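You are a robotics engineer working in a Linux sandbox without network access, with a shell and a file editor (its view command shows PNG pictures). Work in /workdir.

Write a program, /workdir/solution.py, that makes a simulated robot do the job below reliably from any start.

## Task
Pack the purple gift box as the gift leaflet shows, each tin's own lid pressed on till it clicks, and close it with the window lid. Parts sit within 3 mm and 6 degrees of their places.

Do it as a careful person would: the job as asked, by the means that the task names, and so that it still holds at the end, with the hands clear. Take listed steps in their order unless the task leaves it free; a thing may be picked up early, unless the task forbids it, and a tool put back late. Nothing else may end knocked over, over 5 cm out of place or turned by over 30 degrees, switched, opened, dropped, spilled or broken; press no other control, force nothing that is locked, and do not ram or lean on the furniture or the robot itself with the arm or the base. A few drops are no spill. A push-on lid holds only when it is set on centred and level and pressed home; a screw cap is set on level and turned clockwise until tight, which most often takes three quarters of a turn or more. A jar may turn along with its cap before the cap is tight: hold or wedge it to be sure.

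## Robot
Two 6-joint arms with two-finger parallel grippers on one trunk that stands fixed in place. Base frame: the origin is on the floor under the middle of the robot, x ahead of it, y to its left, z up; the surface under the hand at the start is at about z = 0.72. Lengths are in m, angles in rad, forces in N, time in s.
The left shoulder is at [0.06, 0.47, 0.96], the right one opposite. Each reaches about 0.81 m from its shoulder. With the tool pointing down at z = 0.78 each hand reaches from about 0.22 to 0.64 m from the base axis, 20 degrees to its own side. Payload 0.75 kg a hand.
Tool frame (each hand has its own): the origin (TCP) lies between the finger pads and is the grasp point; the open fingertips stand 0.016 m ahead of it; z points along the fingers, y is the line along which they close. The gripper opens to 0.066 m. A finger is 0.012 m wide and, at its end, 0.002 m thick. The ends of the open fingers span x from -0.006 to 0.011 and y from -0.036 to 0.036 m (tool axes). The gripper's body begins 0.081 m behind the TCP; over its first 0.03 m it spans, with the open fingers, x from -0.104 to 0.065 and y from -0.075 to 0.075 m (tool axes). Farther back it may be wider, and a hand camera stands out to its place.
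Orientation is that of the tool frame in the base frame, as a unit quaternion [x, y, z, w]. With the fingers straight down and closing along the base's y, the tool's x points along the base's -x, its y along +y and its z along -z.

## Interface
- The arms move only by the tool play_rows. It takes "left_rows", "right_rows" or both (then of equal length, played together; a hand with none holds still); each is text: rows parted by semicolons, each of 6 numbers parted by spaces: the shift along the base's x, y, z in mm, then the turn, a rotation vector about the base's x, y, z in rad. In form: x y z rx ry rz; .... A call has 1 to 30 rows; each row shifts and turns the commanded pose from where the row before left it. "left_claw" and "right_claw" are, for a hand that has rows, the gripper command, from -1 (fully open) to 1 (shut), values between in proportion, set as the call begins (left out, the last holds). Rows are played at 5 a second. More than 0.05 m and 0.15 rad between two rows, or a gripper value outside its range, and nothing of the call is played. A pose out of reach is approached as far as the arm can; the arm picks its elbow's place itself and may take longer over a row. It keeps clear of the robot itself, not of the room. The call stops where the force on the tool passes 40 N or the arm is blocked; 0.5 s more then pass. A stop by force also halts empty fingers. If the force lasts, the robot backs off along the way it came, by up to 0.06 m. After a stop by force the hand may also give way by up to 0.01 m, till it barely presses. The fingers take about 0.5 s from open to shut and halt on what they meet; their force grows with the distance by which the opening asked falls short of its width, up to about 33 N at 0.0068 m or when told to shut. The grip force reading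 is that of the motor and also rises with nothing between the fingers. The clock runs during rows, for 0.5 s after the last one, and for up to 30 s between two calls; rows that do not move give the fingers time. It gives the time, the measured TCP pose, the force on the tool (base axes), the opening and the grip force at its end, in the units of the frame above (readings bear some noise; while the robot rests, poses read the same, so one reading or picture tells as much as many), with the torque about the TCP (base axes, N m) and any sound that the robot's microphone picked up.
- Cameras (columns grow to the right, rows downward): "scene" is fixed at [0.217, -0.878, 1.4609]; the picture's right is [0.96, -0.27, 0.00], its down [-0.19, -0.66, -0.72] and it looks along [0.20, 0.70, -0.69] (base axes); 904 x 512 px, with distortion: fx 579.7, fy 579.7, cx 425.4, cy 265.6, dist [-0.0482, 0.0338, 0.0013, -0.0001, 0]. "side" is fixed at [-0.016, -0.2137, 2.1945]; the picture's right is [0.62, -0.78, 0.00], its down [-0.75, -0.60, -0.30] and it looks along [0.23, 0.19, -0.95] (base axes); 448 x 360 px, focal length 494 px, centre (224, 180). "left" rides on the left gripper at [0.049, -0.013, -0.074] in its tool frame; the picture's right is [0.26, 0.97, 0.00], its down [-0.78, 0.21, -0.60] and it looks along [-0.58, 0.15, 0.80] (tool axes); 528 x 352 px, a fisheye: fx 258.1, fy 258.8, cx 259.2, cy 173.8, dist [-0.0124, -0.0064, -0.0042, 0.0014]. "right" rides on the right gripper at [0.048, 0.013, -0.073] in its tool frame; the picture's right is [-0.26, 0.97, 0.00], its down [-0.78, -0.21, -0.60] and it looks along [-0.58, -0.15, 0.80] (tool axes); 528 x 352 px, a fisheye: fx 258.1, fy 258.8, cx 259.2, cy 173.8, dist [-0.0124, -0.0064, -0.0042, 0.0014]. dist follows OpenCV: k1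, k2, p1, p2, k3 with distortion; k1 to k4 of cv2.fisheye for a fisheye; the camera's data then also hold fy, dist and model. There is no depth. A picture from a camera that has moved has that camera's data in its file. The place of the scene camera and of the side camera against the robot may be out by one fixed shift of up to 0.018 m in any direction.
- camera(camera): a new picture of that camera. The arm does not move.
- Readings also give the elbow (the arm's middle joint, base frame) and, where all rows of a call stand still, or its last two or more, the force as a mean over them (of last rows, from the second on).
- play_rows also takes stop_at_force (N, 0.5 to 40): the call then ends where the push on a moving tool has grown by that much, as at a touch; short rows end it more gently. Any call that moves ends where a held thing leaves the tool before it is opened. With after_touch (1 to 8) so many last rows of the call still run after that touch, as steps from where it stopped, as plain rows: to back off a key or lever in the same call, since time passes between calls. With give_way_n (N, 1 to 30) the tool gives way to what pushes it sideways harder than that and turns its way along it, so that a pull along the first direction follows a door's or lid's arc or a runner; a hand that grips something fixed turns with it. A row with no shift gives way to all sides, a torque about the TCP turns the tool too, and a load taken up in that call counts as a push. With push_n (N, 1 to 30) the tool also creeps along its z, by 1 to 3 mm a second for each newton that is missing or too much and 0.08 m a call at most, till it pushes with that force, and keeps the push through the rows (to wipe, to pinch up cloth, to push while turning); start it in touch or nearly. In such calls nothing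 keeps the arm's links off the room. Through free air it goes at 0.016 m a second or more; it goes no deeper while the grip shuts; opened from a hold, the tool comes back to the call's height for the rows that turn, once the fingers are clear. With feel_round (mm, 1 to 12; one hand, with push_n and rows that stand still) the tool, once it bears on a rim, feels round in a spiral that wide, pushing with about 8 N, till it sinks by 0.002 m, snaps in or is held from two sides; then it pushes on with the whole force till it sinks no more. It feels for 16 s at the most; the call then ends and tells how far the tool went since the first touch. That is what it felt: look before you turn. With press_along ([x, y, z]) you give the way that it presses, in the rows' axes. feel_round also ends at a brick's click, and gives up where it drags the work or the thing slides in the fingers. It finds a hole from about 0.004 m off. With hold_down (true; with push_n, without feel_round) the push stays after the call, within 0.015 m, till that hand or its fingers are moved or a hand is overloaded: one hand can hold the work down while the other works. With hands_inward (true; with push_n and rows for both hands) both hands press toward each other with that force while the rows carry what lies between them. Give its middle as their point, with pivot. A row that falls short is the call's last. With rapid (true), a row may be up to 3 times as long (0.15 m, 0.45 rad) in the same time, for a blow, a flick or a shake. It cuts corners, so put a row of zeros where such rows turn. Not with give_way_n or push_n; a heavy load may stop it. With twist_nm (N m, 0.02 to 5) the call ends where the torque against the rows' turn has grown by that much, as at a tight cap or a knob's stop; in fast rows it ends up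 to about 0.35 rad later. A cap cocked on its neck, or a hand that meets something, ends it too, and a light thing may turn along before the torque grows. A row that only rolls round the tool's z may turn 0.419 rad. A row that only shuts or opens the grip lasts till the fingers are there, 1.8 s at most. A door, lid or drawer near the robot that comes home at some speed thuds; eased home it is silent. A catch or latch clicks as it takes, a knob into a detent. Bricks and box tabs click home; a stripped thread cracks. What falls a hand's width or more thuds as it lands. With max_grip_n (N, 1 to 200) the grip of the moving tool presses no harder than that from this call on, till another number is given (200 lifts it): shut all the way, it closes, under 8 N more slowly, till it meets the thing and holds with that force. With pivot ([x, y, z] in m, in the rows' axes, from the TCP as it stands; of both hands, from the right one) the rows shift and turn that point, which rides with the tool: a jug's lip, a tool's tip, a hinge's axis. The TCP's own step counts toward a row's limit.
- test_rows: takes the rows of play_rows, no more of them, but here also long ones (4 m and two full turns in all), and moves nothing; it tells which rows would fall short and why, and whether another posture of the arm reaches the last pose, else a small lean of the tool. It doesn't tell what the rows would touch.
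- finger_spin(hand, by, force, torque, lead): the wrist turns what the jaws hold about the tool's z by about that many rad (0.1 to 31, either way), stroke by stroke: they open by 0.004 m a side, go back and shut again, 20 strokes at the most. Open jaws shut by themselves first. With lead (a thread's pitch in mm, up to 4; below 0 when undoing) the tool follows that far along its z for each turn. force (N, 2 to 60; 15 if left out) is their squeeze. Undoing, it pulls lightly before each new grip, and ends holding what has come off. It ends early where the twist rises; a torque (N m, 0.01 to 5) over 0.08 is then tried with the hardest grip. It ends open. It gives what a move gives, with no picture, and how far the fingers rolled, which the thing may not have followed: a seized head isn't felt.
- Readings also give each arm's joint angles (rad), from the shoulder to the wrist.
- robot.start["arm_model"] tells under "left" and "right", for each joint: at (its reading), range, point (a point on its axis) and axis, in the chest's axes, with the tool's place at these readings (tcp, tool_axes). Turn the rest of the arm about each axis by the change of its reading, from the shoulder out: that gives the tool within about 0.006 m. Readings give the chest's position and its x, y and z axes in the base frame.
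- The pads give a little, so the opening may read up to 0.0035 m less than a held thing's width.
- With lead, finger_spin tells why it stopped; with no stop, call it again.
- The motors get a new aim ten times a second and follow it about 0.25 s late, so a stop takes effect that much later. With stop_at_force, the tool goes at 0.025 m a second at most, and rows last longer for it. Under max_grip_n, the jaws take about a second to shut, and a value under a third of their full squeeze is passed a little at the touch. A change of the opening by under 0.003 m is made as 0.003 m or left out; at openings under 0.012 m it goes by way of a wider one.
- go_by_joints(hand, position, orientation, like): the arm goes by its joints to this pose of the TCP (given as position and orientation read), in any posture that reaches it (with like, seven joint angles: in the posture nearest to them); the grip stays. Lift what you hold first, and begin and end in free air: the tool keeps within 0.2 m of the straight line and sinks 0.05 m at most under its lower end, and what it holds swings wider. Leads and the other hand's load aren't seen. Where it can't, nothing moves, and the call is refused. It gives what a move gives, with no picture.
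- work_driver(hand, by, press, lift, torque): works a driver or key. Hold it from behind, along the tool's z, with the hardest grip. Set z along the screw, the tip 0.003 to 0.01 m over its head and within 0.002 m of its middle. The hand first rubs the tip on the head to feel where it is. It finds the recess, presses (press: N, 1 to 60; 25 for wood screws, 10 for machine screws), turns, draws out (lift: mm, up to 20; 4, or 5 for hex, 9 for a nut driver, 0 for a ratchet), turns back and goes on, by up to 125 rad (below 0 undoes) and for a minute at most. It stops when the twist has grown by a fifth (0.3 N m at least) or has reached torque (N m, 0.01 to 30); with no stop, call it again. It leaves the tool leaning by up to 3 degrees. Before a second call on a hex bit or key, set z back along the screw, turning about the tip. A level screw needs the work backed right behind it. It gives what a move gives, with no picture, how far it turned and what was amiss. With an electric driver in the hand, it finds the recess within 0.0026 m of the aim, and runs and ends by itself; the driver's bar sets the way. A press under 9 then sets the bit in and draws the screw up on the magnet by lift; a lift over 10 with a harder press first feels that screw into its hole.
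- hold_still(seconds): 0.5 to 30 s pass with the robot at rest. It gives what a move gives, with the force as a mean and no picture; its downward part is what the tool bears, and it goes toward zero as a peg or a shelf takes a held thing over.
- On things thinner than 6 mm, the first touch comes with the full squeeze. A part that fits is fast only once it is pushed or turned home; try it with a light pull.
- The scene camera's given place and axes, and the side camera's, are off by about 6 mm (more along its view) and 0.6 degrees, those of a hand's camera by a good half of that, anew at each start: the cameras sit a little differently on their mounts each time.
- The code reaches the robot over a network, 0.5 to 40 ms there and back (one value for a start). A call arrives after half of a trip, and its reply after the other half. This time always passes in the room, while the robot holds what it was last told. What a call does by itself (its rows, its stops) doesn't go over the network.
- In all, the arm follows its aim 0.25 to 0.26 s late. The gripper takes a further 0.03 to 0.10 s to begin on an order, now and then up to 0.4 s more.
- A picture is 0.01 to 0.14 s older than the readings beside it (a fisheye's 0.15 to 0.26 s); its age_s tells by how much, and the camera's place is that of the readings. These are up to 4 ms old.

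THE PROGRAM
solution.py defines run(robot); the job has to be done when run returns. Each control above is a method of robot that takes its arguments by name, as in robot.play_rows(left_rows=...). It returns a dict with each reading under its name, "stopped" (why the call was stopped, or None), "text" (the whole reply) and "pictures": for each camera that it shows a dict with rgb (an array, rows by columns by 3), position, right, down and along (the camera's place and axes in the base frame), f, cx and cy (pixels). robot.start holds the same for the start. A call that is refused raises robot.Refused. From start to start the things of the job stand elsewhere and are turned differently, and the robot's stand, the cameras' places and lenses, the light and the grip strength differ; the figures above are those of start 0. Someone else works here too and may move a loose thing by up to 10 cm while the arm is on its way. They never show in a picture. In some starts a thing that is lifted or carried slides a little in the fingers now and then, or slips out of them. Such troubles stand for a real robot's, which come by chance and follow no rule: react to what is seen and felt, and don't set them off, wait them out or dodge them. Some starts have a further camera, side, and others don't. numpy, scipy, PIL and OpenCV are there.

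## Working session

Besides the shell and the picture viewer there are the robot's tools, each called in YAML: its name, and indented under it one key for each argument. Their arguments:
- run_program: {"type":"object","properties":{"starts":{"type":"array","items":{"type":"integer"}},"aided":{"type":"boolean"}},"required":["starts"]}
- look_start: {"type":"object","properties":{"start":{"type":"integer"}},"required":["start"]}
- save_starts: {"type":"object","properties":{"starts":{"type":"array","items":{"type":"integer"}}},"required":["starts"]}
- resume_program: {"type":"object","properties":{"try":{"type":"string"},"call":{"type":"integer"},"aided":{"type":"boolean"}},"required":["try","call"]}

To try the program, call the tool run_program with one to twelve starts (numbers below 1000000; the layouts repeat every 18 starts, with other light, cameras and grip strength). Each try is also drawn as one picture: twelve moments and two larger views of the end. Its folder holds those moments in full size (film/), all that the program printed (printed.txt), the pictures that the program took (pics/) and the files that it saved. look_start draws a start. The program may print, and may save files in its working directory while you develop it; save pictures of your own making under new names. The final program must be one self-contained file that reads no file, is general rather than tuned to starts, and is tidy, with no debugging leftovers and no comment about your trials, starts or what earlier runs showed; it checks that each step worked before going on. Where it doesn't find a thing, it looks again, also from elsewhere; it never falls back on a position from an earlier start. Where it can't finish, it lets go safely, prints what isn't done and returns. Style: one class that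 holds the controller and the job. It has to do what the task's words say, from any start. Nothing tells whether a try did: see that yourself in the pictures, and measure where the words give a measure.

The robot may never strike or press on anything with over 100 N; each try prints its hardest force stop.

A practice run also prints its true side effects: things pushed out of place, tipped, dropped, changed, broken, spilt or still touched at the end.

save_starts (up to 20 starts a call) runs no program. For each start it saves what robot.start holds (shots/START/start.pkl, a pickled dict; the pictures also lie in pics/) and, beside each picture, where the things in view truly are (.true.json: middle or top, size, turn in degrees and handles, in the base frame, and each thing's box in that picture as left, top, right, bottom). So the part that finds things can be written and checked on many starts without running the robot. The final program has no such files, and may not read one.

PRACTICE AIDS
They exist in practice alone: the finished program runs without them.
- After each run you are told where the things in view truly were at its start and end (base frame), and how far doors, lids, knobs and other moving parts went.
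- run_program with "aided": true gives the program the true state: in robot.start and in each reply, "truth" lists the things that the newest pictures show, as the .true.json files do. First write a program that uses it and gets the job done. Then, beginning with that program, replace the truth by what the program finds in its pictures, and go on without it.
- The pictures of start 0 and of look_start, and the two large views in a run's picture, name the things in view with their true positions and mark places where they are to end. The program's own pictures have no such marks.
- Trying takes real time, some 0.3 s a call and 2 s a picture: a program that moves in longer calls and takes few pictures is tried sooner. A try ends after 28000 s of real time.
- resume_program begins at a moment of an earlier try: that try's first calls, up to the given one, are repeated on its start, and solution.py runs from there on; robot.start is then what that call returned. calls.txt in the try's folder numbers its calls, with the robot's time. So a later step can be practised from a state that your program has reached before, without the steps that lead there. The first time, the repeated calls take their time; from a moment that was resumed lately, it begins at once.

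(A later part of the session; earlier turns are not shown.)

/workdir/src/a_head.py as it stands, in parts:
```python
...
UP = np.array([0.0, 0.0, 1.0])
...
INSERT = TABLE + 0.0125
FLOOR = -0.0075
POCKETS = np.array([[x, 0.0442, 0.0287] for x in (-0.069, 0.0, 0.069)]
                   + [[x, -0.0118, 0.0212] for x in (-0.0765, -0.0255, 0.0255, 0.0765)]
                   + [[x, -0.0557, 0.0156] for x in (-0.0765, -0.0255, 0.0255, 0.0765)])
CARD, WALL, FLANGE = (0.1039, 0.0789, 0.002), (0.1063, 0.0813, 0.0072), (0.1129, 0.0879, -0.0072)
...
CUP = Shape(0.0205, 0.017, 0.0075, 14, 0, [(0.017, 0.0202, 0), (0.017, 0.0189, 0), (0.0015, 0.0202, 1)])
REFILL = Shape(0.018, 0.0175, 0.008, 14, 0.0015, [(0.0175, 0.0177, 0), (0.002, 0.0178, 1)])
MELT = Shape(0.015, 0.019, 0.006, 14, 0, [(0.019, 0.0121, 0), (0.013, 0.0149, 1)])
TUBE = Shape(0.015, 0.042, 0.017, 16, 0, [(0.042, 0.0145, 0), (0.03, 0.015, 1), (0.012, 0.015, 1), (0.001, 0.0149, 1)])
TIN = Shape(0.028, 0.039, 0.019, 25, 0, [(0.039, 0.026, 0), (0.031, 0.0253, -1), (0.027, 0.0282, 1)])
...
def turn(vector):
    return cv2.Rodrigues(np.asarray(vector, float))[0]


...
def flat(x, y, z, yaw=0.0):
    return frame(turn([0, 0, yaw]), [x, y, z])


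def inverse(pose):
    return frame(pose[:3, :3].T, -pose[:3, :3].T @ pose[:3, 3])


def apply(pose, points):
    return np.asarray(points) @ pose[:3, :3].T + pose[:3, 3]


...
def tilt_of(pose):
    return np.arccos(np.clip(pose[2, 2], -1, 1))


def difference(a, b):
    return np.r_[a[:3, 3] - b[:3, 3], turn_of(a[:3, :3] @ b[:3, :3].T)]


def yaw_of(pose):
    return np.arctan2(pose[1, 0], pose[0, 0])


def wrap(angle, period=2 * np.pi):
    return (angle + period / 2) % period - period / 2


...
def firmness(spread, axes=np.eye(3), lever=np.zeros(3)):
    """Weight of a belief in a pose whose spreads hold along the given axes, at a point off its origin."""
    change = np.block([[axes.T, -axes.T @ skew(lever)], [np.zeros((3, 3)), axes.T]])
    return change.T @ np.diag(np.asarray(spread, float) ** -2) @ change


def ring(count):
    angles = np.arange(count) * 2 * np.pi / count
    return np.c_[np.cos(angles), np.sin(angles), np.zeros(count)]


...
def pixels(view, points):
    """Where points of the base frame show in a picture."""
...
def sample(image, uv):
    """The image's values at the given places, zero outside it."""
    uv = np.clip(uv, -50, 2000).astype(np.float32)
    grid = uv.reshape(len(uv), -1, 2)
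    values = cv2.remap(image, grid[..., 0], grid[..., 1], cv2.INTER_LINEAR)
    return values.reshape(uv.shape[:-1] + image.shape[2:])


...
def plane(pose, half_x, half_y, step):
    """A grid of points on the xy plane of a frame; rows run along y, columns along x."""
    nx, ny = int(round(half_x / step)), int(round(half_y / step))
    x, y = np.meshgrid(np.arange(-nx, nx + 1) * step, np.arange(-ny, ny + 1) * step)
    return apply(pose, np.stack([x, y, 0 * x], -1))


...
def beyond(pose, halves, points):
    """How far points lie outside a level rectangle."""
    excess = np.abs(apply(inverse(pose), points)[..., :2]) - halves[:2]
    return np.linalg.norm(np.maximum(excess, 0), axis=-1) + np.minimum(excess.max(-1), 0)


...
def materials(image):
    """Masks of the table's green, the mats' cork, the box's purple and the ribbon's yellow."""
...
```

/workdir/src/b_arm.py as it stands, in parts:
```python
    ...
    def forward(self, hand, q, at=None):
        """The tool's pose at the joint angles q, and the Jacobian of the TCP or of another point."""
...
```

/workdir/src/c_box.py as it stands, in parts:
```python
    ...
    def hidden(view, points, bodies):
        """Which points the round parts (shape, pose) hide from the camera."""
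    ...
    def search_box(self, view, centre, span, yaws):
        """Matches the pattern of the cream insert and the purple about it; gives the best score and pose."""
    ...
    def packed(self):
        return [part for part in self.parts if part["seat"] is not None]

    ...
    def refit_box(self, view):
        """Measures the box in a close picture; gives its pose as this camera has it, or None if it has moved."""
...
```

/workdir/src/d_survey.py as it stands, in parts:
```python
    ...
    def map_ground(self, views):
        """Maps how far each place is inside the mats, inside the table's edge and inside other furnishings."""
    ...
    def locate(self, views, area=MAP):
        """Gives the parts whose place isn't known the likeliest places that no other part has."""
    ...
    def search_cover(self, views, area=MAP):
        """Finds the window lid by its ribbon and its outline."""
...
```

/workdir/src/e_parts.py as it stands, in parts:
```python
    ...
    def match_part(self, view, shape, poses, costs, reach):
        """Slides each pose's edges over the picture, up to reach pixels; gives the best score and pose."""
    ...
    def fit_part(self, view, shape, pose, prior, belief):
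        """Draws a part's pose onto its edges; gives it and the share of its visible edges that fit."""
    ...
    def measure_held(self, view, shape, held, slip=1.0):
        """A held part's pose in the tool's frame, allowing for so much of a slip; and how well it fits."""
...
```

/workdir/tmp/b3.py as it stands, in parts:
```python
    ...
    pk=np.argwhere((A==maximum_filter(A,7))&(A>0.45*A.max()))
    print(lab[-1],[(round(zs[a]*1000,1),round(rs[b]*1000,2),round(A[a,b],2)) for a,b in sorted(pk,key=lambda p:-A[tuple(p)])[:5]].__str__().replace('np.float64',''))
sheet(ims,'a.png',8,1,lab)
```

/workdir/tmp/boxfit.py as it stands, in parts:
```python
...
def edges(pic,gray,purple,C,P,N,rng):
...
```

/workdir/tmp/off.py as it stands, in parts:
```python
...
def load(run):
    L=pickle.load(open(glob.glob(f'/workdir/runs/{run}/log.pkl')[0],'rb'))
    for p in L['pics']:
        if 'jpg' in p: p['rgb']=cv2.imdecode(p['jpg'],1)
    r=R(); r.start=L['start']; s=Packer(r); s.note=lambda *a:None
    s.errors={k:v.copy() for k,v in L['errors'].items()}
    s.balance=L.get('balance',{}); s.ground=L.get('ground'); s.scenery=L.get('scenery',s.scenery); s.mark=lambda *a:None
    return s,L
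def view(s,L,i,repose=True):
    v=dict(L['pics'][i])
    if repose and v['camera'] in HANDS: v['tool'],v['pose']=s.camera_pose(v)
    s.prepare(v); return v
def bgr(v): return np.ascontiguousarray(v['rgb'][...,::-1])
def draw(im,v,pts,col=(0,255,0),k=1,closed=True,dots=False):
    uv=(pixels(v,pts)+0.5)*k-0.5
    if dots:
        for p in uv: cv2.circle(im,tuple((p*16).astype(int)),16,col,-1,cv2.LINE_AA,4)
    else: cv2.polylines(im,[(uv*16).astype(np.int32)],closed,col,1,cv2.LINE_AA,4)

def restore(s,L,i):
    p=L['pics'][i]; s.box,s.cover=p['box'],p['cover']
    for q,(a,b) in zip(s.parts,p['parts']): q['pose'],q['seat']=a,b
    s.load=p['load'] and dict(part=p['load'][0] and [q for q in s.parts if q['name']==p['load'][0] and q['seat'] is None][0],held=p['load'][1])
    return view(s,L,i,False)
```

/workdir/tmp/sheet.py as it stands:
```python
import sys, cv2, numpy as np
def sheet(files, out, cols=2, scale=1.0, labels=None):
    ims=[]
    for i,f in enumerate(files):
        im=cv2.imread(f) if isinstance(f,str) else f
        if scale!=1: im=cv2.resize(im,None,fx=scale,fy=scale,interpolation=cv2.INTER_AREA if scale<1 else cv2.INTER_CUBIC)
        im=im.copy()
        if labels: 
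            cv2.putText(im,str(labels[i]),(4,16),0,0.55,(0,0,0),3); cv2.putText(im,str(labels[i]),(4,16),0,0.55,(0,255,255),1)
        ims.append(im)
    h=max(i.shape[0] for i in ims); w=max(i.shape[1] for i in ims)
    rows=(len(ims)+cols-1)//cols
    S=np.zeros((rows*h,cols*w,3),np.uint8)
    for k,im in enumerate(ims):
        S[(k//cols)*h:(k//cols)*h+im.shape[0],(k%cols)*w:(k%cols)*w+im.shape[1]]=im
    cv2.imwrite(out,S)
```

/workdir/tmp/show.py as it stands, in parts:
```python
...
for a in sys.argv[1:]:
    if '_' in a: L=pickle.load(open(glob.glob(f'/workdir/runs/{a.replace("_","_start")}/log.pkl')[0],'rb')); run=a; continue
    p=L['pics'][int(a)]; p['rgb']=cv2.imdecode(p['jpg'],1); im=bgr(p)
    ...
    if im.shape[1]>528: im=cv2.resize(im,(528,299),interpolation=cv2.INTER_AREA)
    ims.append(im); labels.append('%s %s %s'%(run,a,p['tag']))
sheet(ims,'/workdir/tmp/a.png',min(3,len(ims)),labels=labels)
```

View /workdir/tmp/a.png

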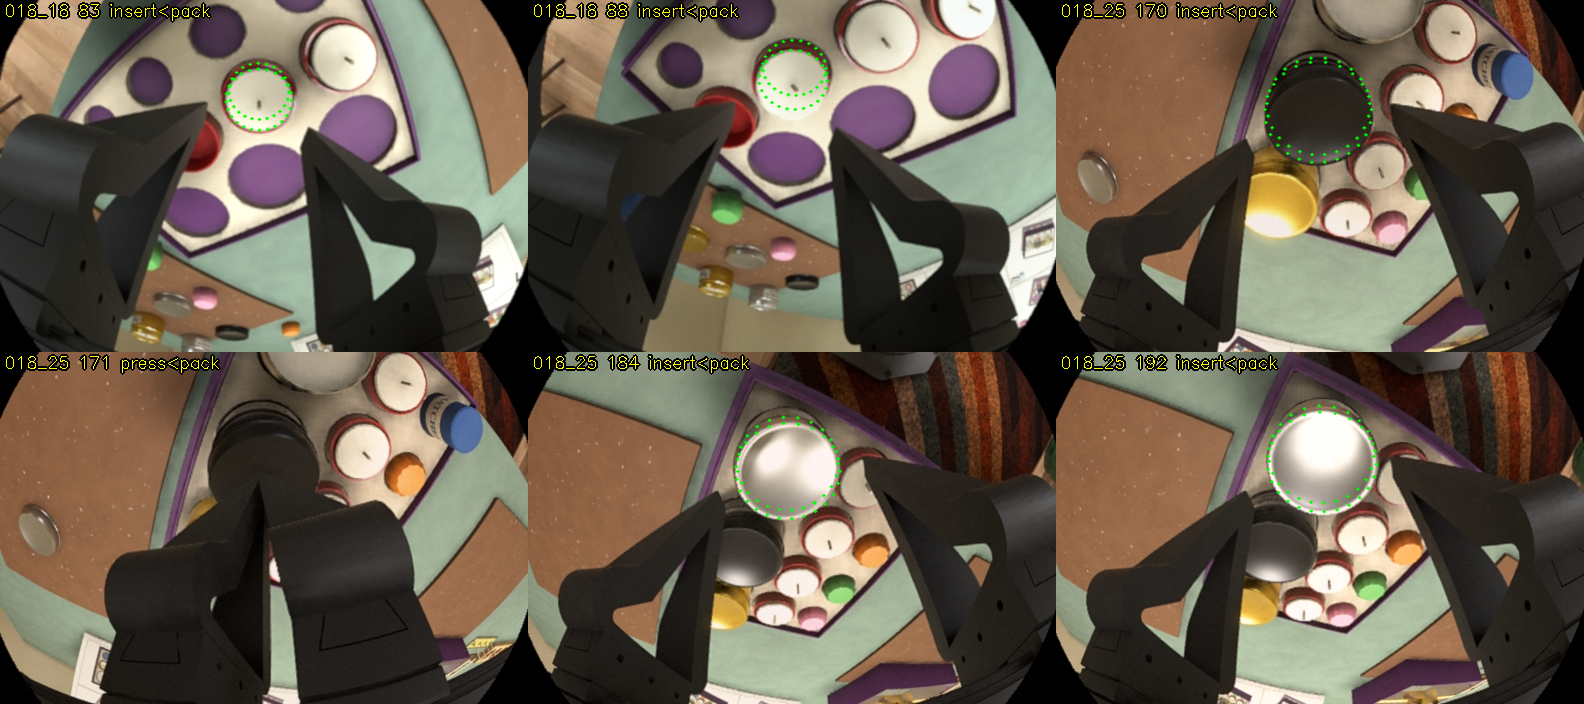

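```bash
cd /workdir && cat > tmp/f4.py <<'E'
from off import *
import itertools
for run in sys.argv[1:]:
    s,L=load(run); obs={}
    for i,p in enumerate(L['pics']):
        if p['tag'] in('insert<pack','sight_box<revisit_box') and not p['load'] and (i<=147 or '25' in run and i<209):
            v=restore(s,L,i); box=s.refit_box(v)
            if box is None: continue
            for k,part in enumerate(s.parts):
                if part['seat'] is None or any(o['seat'] is not None and o['pocket']==part['pocket'] for o in s.parts[k+1:]): continue
                sh=part['shape']; rim=-FLOOR if sh.rise==0 else (0.0155 if sh is REFILL else 0)
                sh=sh._replace(edges=[e for e in sh.edges if e[0]>rim])
                P=box@flat(*POCKETS[part['pocket'],:2],part['seat'][2,3]); top=apply(P,sh.height*UP)
                pts=apply(P,ring(16)*sh.radius+sh.height*UP)
                vis=(sample(v['free'],pixels(v,pts))>0)&~s.hidden(v,pts,[(o['shape'],o['pose']) for o in s.packed() if o['pocket']!=part['pocket']])
                t=apply(inverse(box),v['pose'][:3,3])-apply(inverse(box),top); dist=np.linalg.norm(t); t=t[:2]/t[2]
                if vis.mean()<.8 or np.linalg.norm(t)>1: continue
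                sc,Q=s.match_part(v,sh,[P],[0],int(.007/dist*258))
                Q=s.fit_part(v,sh,Q,Q,firmness([0.01,0.01,0.0002,0.002,0.002,0.001]))[0]
                obs.setdefault(k,[]).append((i,apply(inverse(P),Q[:3,3])[:2]*1000,t,sc))
    for k,o in obs.items():
        H=[];D=[]
        for a,b in itertools.combinations(o,2):
            dt=a[2]-b[2]
            if np.linalg.norm(dt)>.6:
                h=-(a[1]-b[1])@dt/(dt@dt); H.append(h); D.append(np.linalg.norm((a[1]+b[1]+h*(a[2]+b[2]))/2))
        if H: print(s.parts[k]['name'],len(o),len(H),'h',np.percentile(H,[0,10,50,90,100]).round(1),'d',np.percentile(D,[0,50,90,100]).round(1),'score',np.percentile([x[3] for x in o],[0,50]))
E
cd tmp && python3 f4.py 018_start18 018_start25
```

```text
refill 3 1 h [0.5 0.5 0.5 0.5 0.5] d [0.9 0.9 0.9 0.9] score [0.79 0.81]
refill 2 1 h [3.2 3.2 3.2 3.2 3.2] d [1. 1. 1. 1.] score [0.8  0.82]
green melt 3 2 h [2.4 2.4 2.8 3.1 3.2] d [0.7 0.8 0.8 0.8] score [0.57 0.59]
orange melt 3 2 h [1.9 1.9 2.  2.1 2.1] d [0.7 0.7 0.8 0.8] score [0.64 0.66]
refill 9 9 h [1.2 1.3 1.5 1.7 1.9] d [1.  1.3 2.  2.1] score [0.85 0.87]
refill 12 17 h [1.5 1.6 2.1 2.4 2.6] d [0.3 0.6 1.1 1.4] score [0.72 0.85]
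refill 11 26 h [0.1 1.  2.1 3.2 3.3] d [0.2 0.9 1.3 1.5] score [0.83 0.89]
refill 8 8 h [2.2 2.4 2.7 3.1 3.2] d [0.4 0.6 0.8 0.9] score [0.83 0.86]
green melt 8 12 h [-0.3  0.4  1.8  3.5  4.3] d [0.2 0.7 2.4 2.6] score [0.63 0.67]
blue tube 7 7 h [0.9 1.3 1.8 4.3 7.4] d [0.2 0.5 1.3 2. ] score [0.6  0.61]
pink melt 6 5 h [-1.4 -0.6  1.2  1.7  1.7] d [1.2 1.6 2.1 2.5] score [0.59 0.65]
orange melt 6 5 h [2.3 2.4 2.5 2.9 3.1] d [0.3 0.8 1.1 1.2] score [0.68 0.72]
black lid 4 3 h [0.2 0.4 1.1 3.8 4.5] d [0.4 0.8 3.  3.5] score [0.45 0.71]
```

```bash
cd /workdir && cat > tmp/f5.py <<'E'
from off import *
SH={'cup':CUP,'refill':REFILL,'melt':MELT,'match':TUBE,'gift candle':TIN}
for run in sys.argv[1:]:
    s,L=load(run)
    idx=[i for i,p in enumerate(L['pics']) if p['tag'].startswith('scan')][:24]
    V=[view(s,L,i) for i in idx]
    p=[p for p in L['pics'] if p['tag'].startswith('take')][0] if '018' in run else None
    if p: 
        for q,(a,b) in zip(s.parts,p['parts']): q['pose']=a
    else:
        x,y,yaw=L['places'][-1]; s.box=flat(x,y,INSERT,yaw); s.search_cover(V); s.map_ground(V); s.locate(V)
    out={}
    for part in s.parts:
        P=part['pose']; sh=part['shape']
        if tilt_of(P)>.01: continue
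        sh=sh._replace(edges=sh.edges[:1]); A=[];b=[]
        for v in V:
            top=apply(P,sh.height*UP); t=v['pose'][:3,3]-top; dist=np.linalg.norm(t); t=t[:2]/t[2]
            pts=apply(P,ring(16)*sh.radius+sh.height*UP)
            if np.linalg.norm(t)>1 or not (sample(v['free'],pixels(v,pts))>0).all(): continue
            sc,Q=s.match_part(v,sh,[P],[0],6)
            Q=s.fit_part(v,sh,Q,Q,firmness([0.01,0.01,0.0002,0.002,0.002,0.001]))[0]
            if sc>.4: A+=[[1,0,-t[0]],[0,1,-t[1]]]; b+=list((Q-P)[:2,3])
        if len(A)>=8:
            x=np.linalg.lstsq(np.array(A),np.array(b),rcond=None)[0]; out.setdefault(part['name'].split()[-1],[]).append(round(x[2]*1000,1))
    print(run,{k:np.median(v).round(1) for k,v in out.items()})
E
cd tmp && python3 f5.py 018_start18 018_start25 017_start21 017_start23 017_start24 017_start26 017_start28 017_start30 2>&1 | sed 's/np.float64//g'
```

```text
018_start18 {'cup': (0.0), 'refill': (2.2), 'melt': (1.5), 'tube': (1.8), 'tin': (-2.6), 'lid': (0.8)}
018_start25 {'cup': (2.4), 'refill': (1.5), 'melt': (-2.3), 'tube': (-2.4), 'tin': (-2.0), 'lid': (-0.8)}
Traceback (most recent call last):
  File "/workdir/tmp/f5.py", line 11, in <module>
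    x,y,yaw=L['places'][-1]; s.box=flat(x,y,INSERT,yaw); s.search_cover(V); s.map_ground(V); s.locate(V)
                                                         ~~~~~~~~~~~~~~^^^
  File "packer", line 903, in search_cover
  File "packer", line 809, in fuse
TypeError: 'NoneType' object is not subscriptable
```

```bash
cd /workdir && cat > tmp/f6.py <<'E'
from off import *
s,L=load('018_start25')
print(s.links['left']['lengths'])
X=[];Y=[]
for hand,q0,aim,q,r,o in L['moves']:
    J=s.forward(hand,q)[1]; w=np.r_[r[hand+'_force'],r[hand+'_ft_torque']]
    X.append(aim-q); Y.append(-J.T@w)
X=np.array(X);Y=np.array(Y)
for j in range(6):
    k=np.polyfit(X[:,j],Y[:,j],1); print(j,k,np.corrcoef(X[:,j],Y[:,j])[0,1],np.percentile(X[:,j]*1000,[1,10,50,90,99]))
E
cd tmp && python3 f6.py
```

```text
[0.31 0.3  0.2 ]
0 [51.66 -0.04] 0.4293950425084987 [-7.48 -3.52  1.17  6.83 11.94]
1 [113.72   2.83] 0.6723711613971395 [-58.64 -50.34  -8.24   3.57  37.37]
2 [205.16   1.13] 0.6407926379030782 [-30.21 -17.2   -4.4    9.46  24.58]
3 [0.93 0.01] 0.02312464038892866 [-12.51  -5.18  -0.77   3.06  11.97]
4 [28.62 -0.17] 0.09906913384115314 [-23.93 -11.91  -2.31   6.36  14.45]
5 [ 3.43 -0.  ] 0.30766854311750336 [-17.41  -5.79   3.24  14.14  25.66]
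```

```bash
cd /workdir && cat > tmp/f7.py <<'E'
from off import *
for run in sys.argv[1:]:
    s,L=load(run); out=[]
    for i,p in enumerate(L['pics']):
        if p['tag'] in('check_load<hover','check_load<insert'):
            v=restore(s,L,i); sh=s.load['part']['shape']; held=s.load['held']
            s0=s.match_part(v,sh,[v['tool']@held],[0],1)[0]
            h,sc=s.measure_held(v,sh,held)
            out.append('%s%s %.2f%+.2f(%.0f)'%(p['tag'][11],i,s0,sc-s0,difference(h,held)[4]*1000))
    print(' | '.join(out))
E
cd tmp && python3 f7.py 018_start18 018_start25
```

```text
h51 0.65+0.00(5) | i52 0.53+0.13(-178) | h56 0.68+0.00(5) | i57 0.72+0.00(-14) | h61 0.61+0.00(9) | i62 0.53+0.11(-108) | h71 0.59+0.00(-2) | i72 0.63+0.00(-12) | h76 0.55+0.09(-58) | i77 0.70+0.00(0) | h81 0.66+0.00(1) | i82 0.66+0.00(-11) | h86 0.54+0.11(84) | i87 0.69+0.01(-80) | h91 0.70+0.00(6) | i92 0.61+0.00(-5) | h96 0.39+0.00(-4) | i97 0.50+0.00(-6) | h101 0.34+0.00(-10) | i102 0.38+0.01(79) | h106 0.44+0.00(-85) | i107 0.43+0.00(-3) | h111 0.61+0.00(1) | i112 0.63+0.00(-2) | h116 0.73+0.00(9) | i117 0.75+0.00(3) | h121 0.77+0.00(-10) | i122 0.77+0.00(-4) | h126 0.61+0.00(11) | i127 0.63+0.00(-2) | h131 0.67+0.08(-11) | i132 0.64+0.00(-7) | h137 0.70+0.00(-4) | i138 0.66+0.00(4) | h143 0.68+0.00(-28) | i144 0.78+0.00(-6)
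h51 0.68+0.00(-3) | i52 0.60+0.03(-77) | h59 0.64+0.00(-6) | i60 0.62+0.02(-64) | h67 0.63+0.00(1) | i68 0.67+0.00(2) | h74 0.66+0.00(3) | i75 0.69+0.00(13) | h82 0.67+0.00(0) | i83 0.52+0.14(-181) | h90 0.59+0.02(81) | i91 0.59+0.02(-89) | h98 0.64+0.00(-3) | i99 0.74+0.00(2) | h106 0.60+0.02(-2) | i107 0.71+0.00(-4) | h114 0.63+0.00(-0) | i115 0.72+0.00(-4) | h119 0.47+0.00(-5) | i120 0.64+0.00(-3) | h124 0.37+0.00(3) | i125 0.49+0.00(6) | h133 0.43+0.00(12) | i134 0.51+0.00(-9) | h138 0.62+0.02(-2) | i139 0.66+0.00(-14) | h143 0.69+0.00(-1) | i144 0.67+0.00(-5) | h148 0.68+0.01(-49) | i149 0.70+0.01(64) | h153 0.63+0.00(22) | i154 0.72+0.00(-0) | h158 0.65+0.00(-3) | i159 0.62+0.00(5) | h168 0.51+0.08(-69) | i169 0.48+0.11(17) | h176 0.52+0.03(-1) | i177 0.54+0.00(0) | h182 0.70+0.00(-3) | i183 0.66+0.02(1) | h190 0.68+0.00(5) | i191 0.60+0.13(-171) | h198 0.48+0.24(-9) | i199 0.68+0.04(-42)
```

```bash
cd /workdir && cat > tmp/zoom.py <<'E'
from off import *
ims=[]; labels=[]
for a in sys.argv[1:]:
    if '_' in a: L=pickle.load(open(glob.glob(f'/workdir/runs/{a.replace("_","_start")}/log.pkl')[0],'rb')); run=a; continue
    p=L['pics'][int(a)]; p['rgb']=cv2.imdecode(p['jpg'],1); im=bgr(p)
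    if p['rgb'].mean()<70: im=np.clip(im*(80/p['rgb'].mean()),0,255).astype(np.uint8)
    K=2.5; im=cv2.resize(im,None,fx=K,fy=K,interpolation=cv2.INTER_CUBIC); c=np.array([260,120])*K
    for sh,P in p.get('marks',[])[:1]:
        for h,r,_ in sh: draw(im,p,apply(P,ring(20)*r+h*UP),k=K,dots=True)
        c=pixels(p,apply(P,0.008*UP))*K
    im=cv2.getRectSubPix(im,(380,380),tuple(map(float,c)))
    ims.append(im); labels.append('%s %s %s'%(run,a,p['tag']))
sheet(ims,'/workdir/tmp/a.png',min(4,len(ims)),labels=labels)
E
python3 tmp/zoom.py 018_18 85 86 105 106 018_25 89 90 167 168
```

```text
(no output)
```

View /workdir/tmp/a.png

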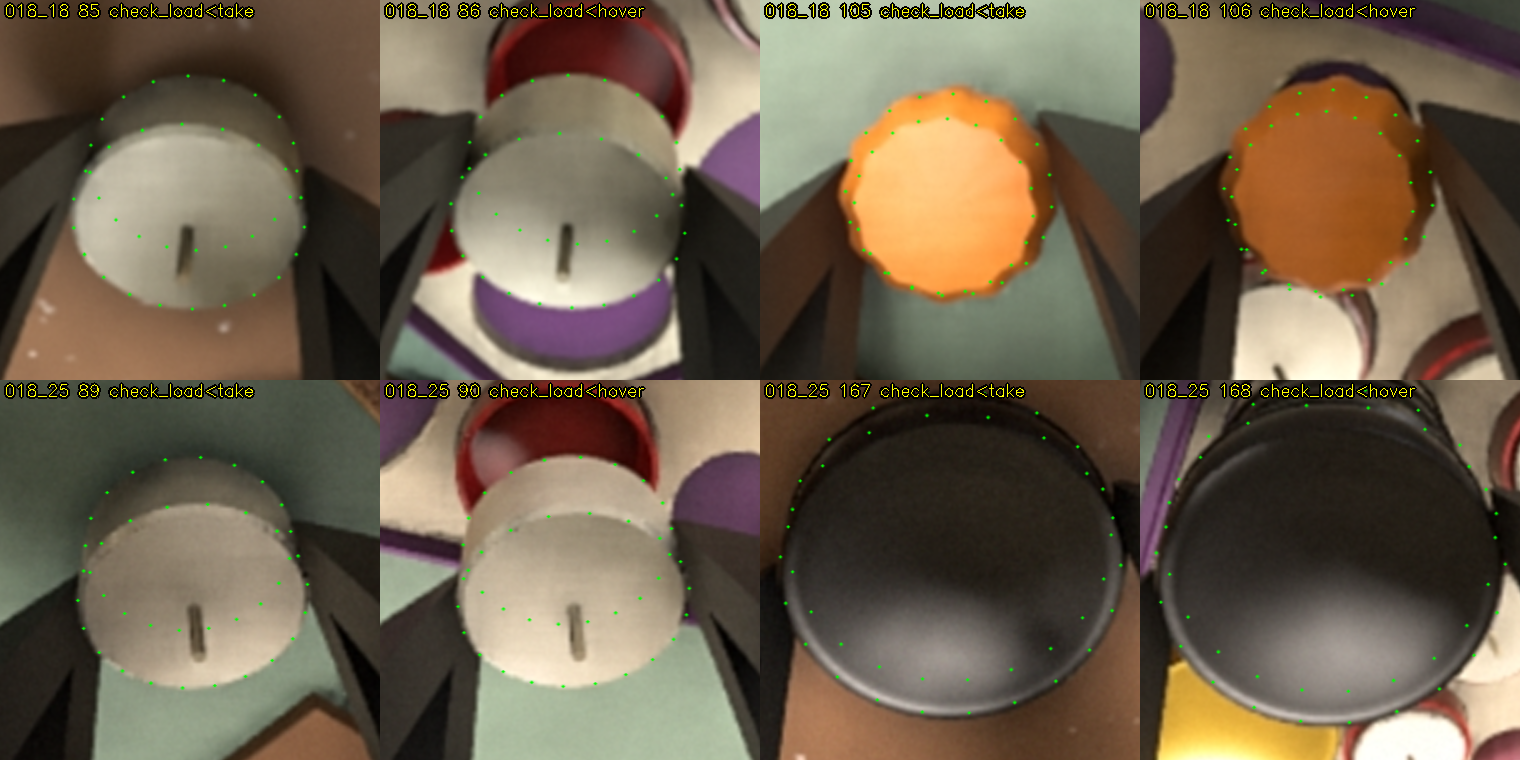

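```bash
cd /workdir && cat > tmp/f8.py <<'E'
from off import *
import time
def search(self, view, centre, span, yaws):
    step = 0.003
    spots = plane(np.eye(4), 0.153, 0.153, step)
    grid = plane(flat(*centre[:2], INSERT), span + 0.153, span + 0.153, step)
    ground=materials(view['smooth'])[...,:2].sum(2)
    seen = sample(np.dstack([view["cream"],view["purple"],ground]) * view["free"][...,None], pixels(view, grid))
    empty = [not any(part["pocket"] == i for part in self.packed()) for i in range(len(POCKETS))]
    best = (-1.0, None)
    for yaw in yaws:
        local = (spots @ turn([0, 0, yaw]))
        holes = np.linalg.norm(local[..., None, :2] - POCKETS[:, :2], axis=-1) < POCKETS[:, 2]
        out=beyond(np.eye(4),CARD,local)
        card, holes, wall, around = (m/max(m.sum(),3000*i) for i,m in zip((0,1,0,0),((out<0) & ~holes.any(-1), holes[..., empty].any(-1), (out>0)&(out<0.009), (out>0.012)&(out<0.021))))
        pattern=np.dstack([0.5*card-holes-0.5*wall, holes+wall-card-around, 0.5*around-card])
        scores = cv2.matchTemplate(seen, np.float32(pattern), cv2.TM_CCORR)
        row, column = np.unravel_index(scores.argmax(), scores.shape)
        if scores[row, column] > best[0]:
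            best = (scores[row, column], flat(*grid[row + len(spots) // 2, column + len(spots) // 2], yaw))
    return best
for run in sys.argv[1:]:
    s,L=load(run)
    for i,p in enumerate(L['pics']):
        if (p['tag'].startswith(('find_box','sight_box<rev')) or p['tag']=='insert<pack' and i%4==0) and i<(163 if '18_start18' in run else 231):
            if 'parts' in p: v=restore(s,L,i)
            else: v=view(s,L,i)
            T=[t for t in (p['truth'] or []) if 'gift box' in t['name']]
            T=T or TT; TT=T
            c=np.array(T[0]['centre']); yaw=np.radians(T[0]['yaw'])
            yaws=np.arange(-1.2,1.2,.08)+yaw if s.packed() else np.arange(0,6.28,.08)
            t0=time.time(); sc,P=search(s,v,[.48,0],.27,yaws); t0=time.time()-t0
            s0,P0=s.search_box(v,[.48,0],.27,yaws)
            e=lambda P:'%4.0f %4.0f %4.0f'%(*((P[:2,3]-c[:2])*1000),np.degrees(wrap(yaw_of(P)-yaw)))
            print(i,p['camera'],p['tag'][:9],len(s.packed()),'| new %.2f'%sc,e(P),'| old %.2f'%s0,e(P0),'%.1fs'%t0)
E
cd tmp && python3 f8.py 018_start18 018_start25
```

```text
2 scene find_box< 0 | new 1.49   -6   20    0 | old 0.67   -3   17    0 0.8s
25 left sight_box 0 | new 1.03    0   11   -4 | old 0.52    0   11   -4 0.8s
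48 left sight_box 0 | new 1.21    2   -5    1 | old 0.62    2   -5    1 0.8s
88 left insert<pa 6 | new 0.92    5   -5    0 | old 0.51    5   -5    0 0.3s
108 right insert<pa 10 | new 0.61    5   -1    0 | old 0.28    5   -1    0 0.3s
128 right insert<pa 14 | new 0.47    3   -3    0 | old 0.19   12  -45  -69 0.3s
147 left sight_box 18 | new 0.67    3   -4    0 | old 0.28    3   -4    0 0.3s
155 right sight_box 18 | new 0.42   21  -22    0 | old 0.23  417 -217   14 0.3s
156 scene find_box< 18 | new 0.42  411   95   18 | old 0.38   15    5    0 0.3s
158 right find_box< 18 | new 0.35   24   29    5 | old 0.24  423  104  -50 0.3s
159 right find_box< 18 | new 0.38   39   11    0 | old 0.24    9    5    5 0.3s
160 right find_box< 18 | new 0.32  423 -178   -9 | old 0.25  420 -175  -14 0.3s
161 right find_box< 18 | new 0.35  420   53   14 | old 0.24  420   53   14 0.3s
162 right find_box< 18 | new 0.49   -3   -4    0 | old 0.35   -6   -4    0 0.3s
2 scene find_box< 0 | new 1.16  -15   -4    1 | old 0.59  -15   -7    1 0.8s
25 left sight_box 0 | new 1.32    0   -1   -4 | old 0.57    0   -1   -4 0.8s
48 right sight_box 0 | new 1.24   -4   -2   -1 | old 0.67   -4   -2   -1 0.8s
70 right sight_box 2 | new 1.11   -5   -2    0 | old 0.61   -5   -2    0 0.3s
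76 right insert<pa 2 | new 0.99   -2   -2    0 | old 0.51   -5   -2    0 0.3s
84 right insert<pa 3 | new 0.96   -2    0    0 | old 0.46   -5    0    0 0.3s
92 right insert<pa 4 | new 0.64   -5   -3    0 | old 0.26   -5   -3    0 0.3s
100 right insert<pa 5 | new 0.85   -2   -3    0 | old 0.42   -5   -3    0 0.3s
108 right insert<pa 6 | new 0.82   -2   -4    0 | old 0.48   -5   -1    0 0.3s
116 right insert<pa 7 | new 0.90   -2   -1    0 | old 0.44   -5   -1    0 0.3s
140 right insert<pa 11 | new 0.88   -3    0    0 | old 0.49   -3    0    0 0.3s
160 right insert<pa 15 | new 0.40   -4   -3    0 | old 0.20   47   -3    0 0.3s
172 right sight_box 16 | new 0.67   -5    0    0 | old 0.33   -5    0    0 0.3s
184 right insert<pa 17 | new 0.69   -5   -1    0 | old 0.37   -5   -1    0 0.3s
186 right sight_box 17 | new 0.68   -6   -2    0 | old 0.34   -6   -2    0 0.3s
192 right insert<pa 17 | new 0.70   -3   -2    0 | old 0.38   -3   -2    0 0.3s
194 right sight_box 17 | new 0.67   -4   -3    0 | old 0.33   -4   -3    0 0.3s
200 right insert<pa 17 | new 0.68   -4    0    0 | old 0.37   -4    0    0 0.3s
202 left sight_box 18 | new 0.93   -4   -4    0 | old 0.49   -4   -4    0 0.3s
205 right sight_box 18 | new 0.70   -4   -3    0 | old 0.35   -4   -3    0 0.3s
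208 left sight_box 18 | new 0.70   -4   -3    0 | old 0.35   -4   -3    0 0.3s
222 right sight_box 18 | new 0.50   -3    0    0 | old 0.27   -6    0    0 0.3s
223 scene find_box< 18 | new 0.44  -15    0    0 | old 0.35  -15   -3    0 0.3s
225 right find_box< 18 | new 0.48   -6    0    0 | old 0.27   -9   39   23 0.3s
226 right find_box< 18 | new 0.55  -66   24  -64 | old 0.36  -45   48   28 0.3s
228 right find_box< 18 | new 0.46   15   66  -55 | old 0.23   21   45  -55 0.3s
229 right find_box< 18 | new 0.23   27   30  -69 | old 0.14   -9   48   23 0.3s
230 right find_box< 18 | new 0.48   -9    0    0 | old 0.31  -78   54   18 0.3s
```

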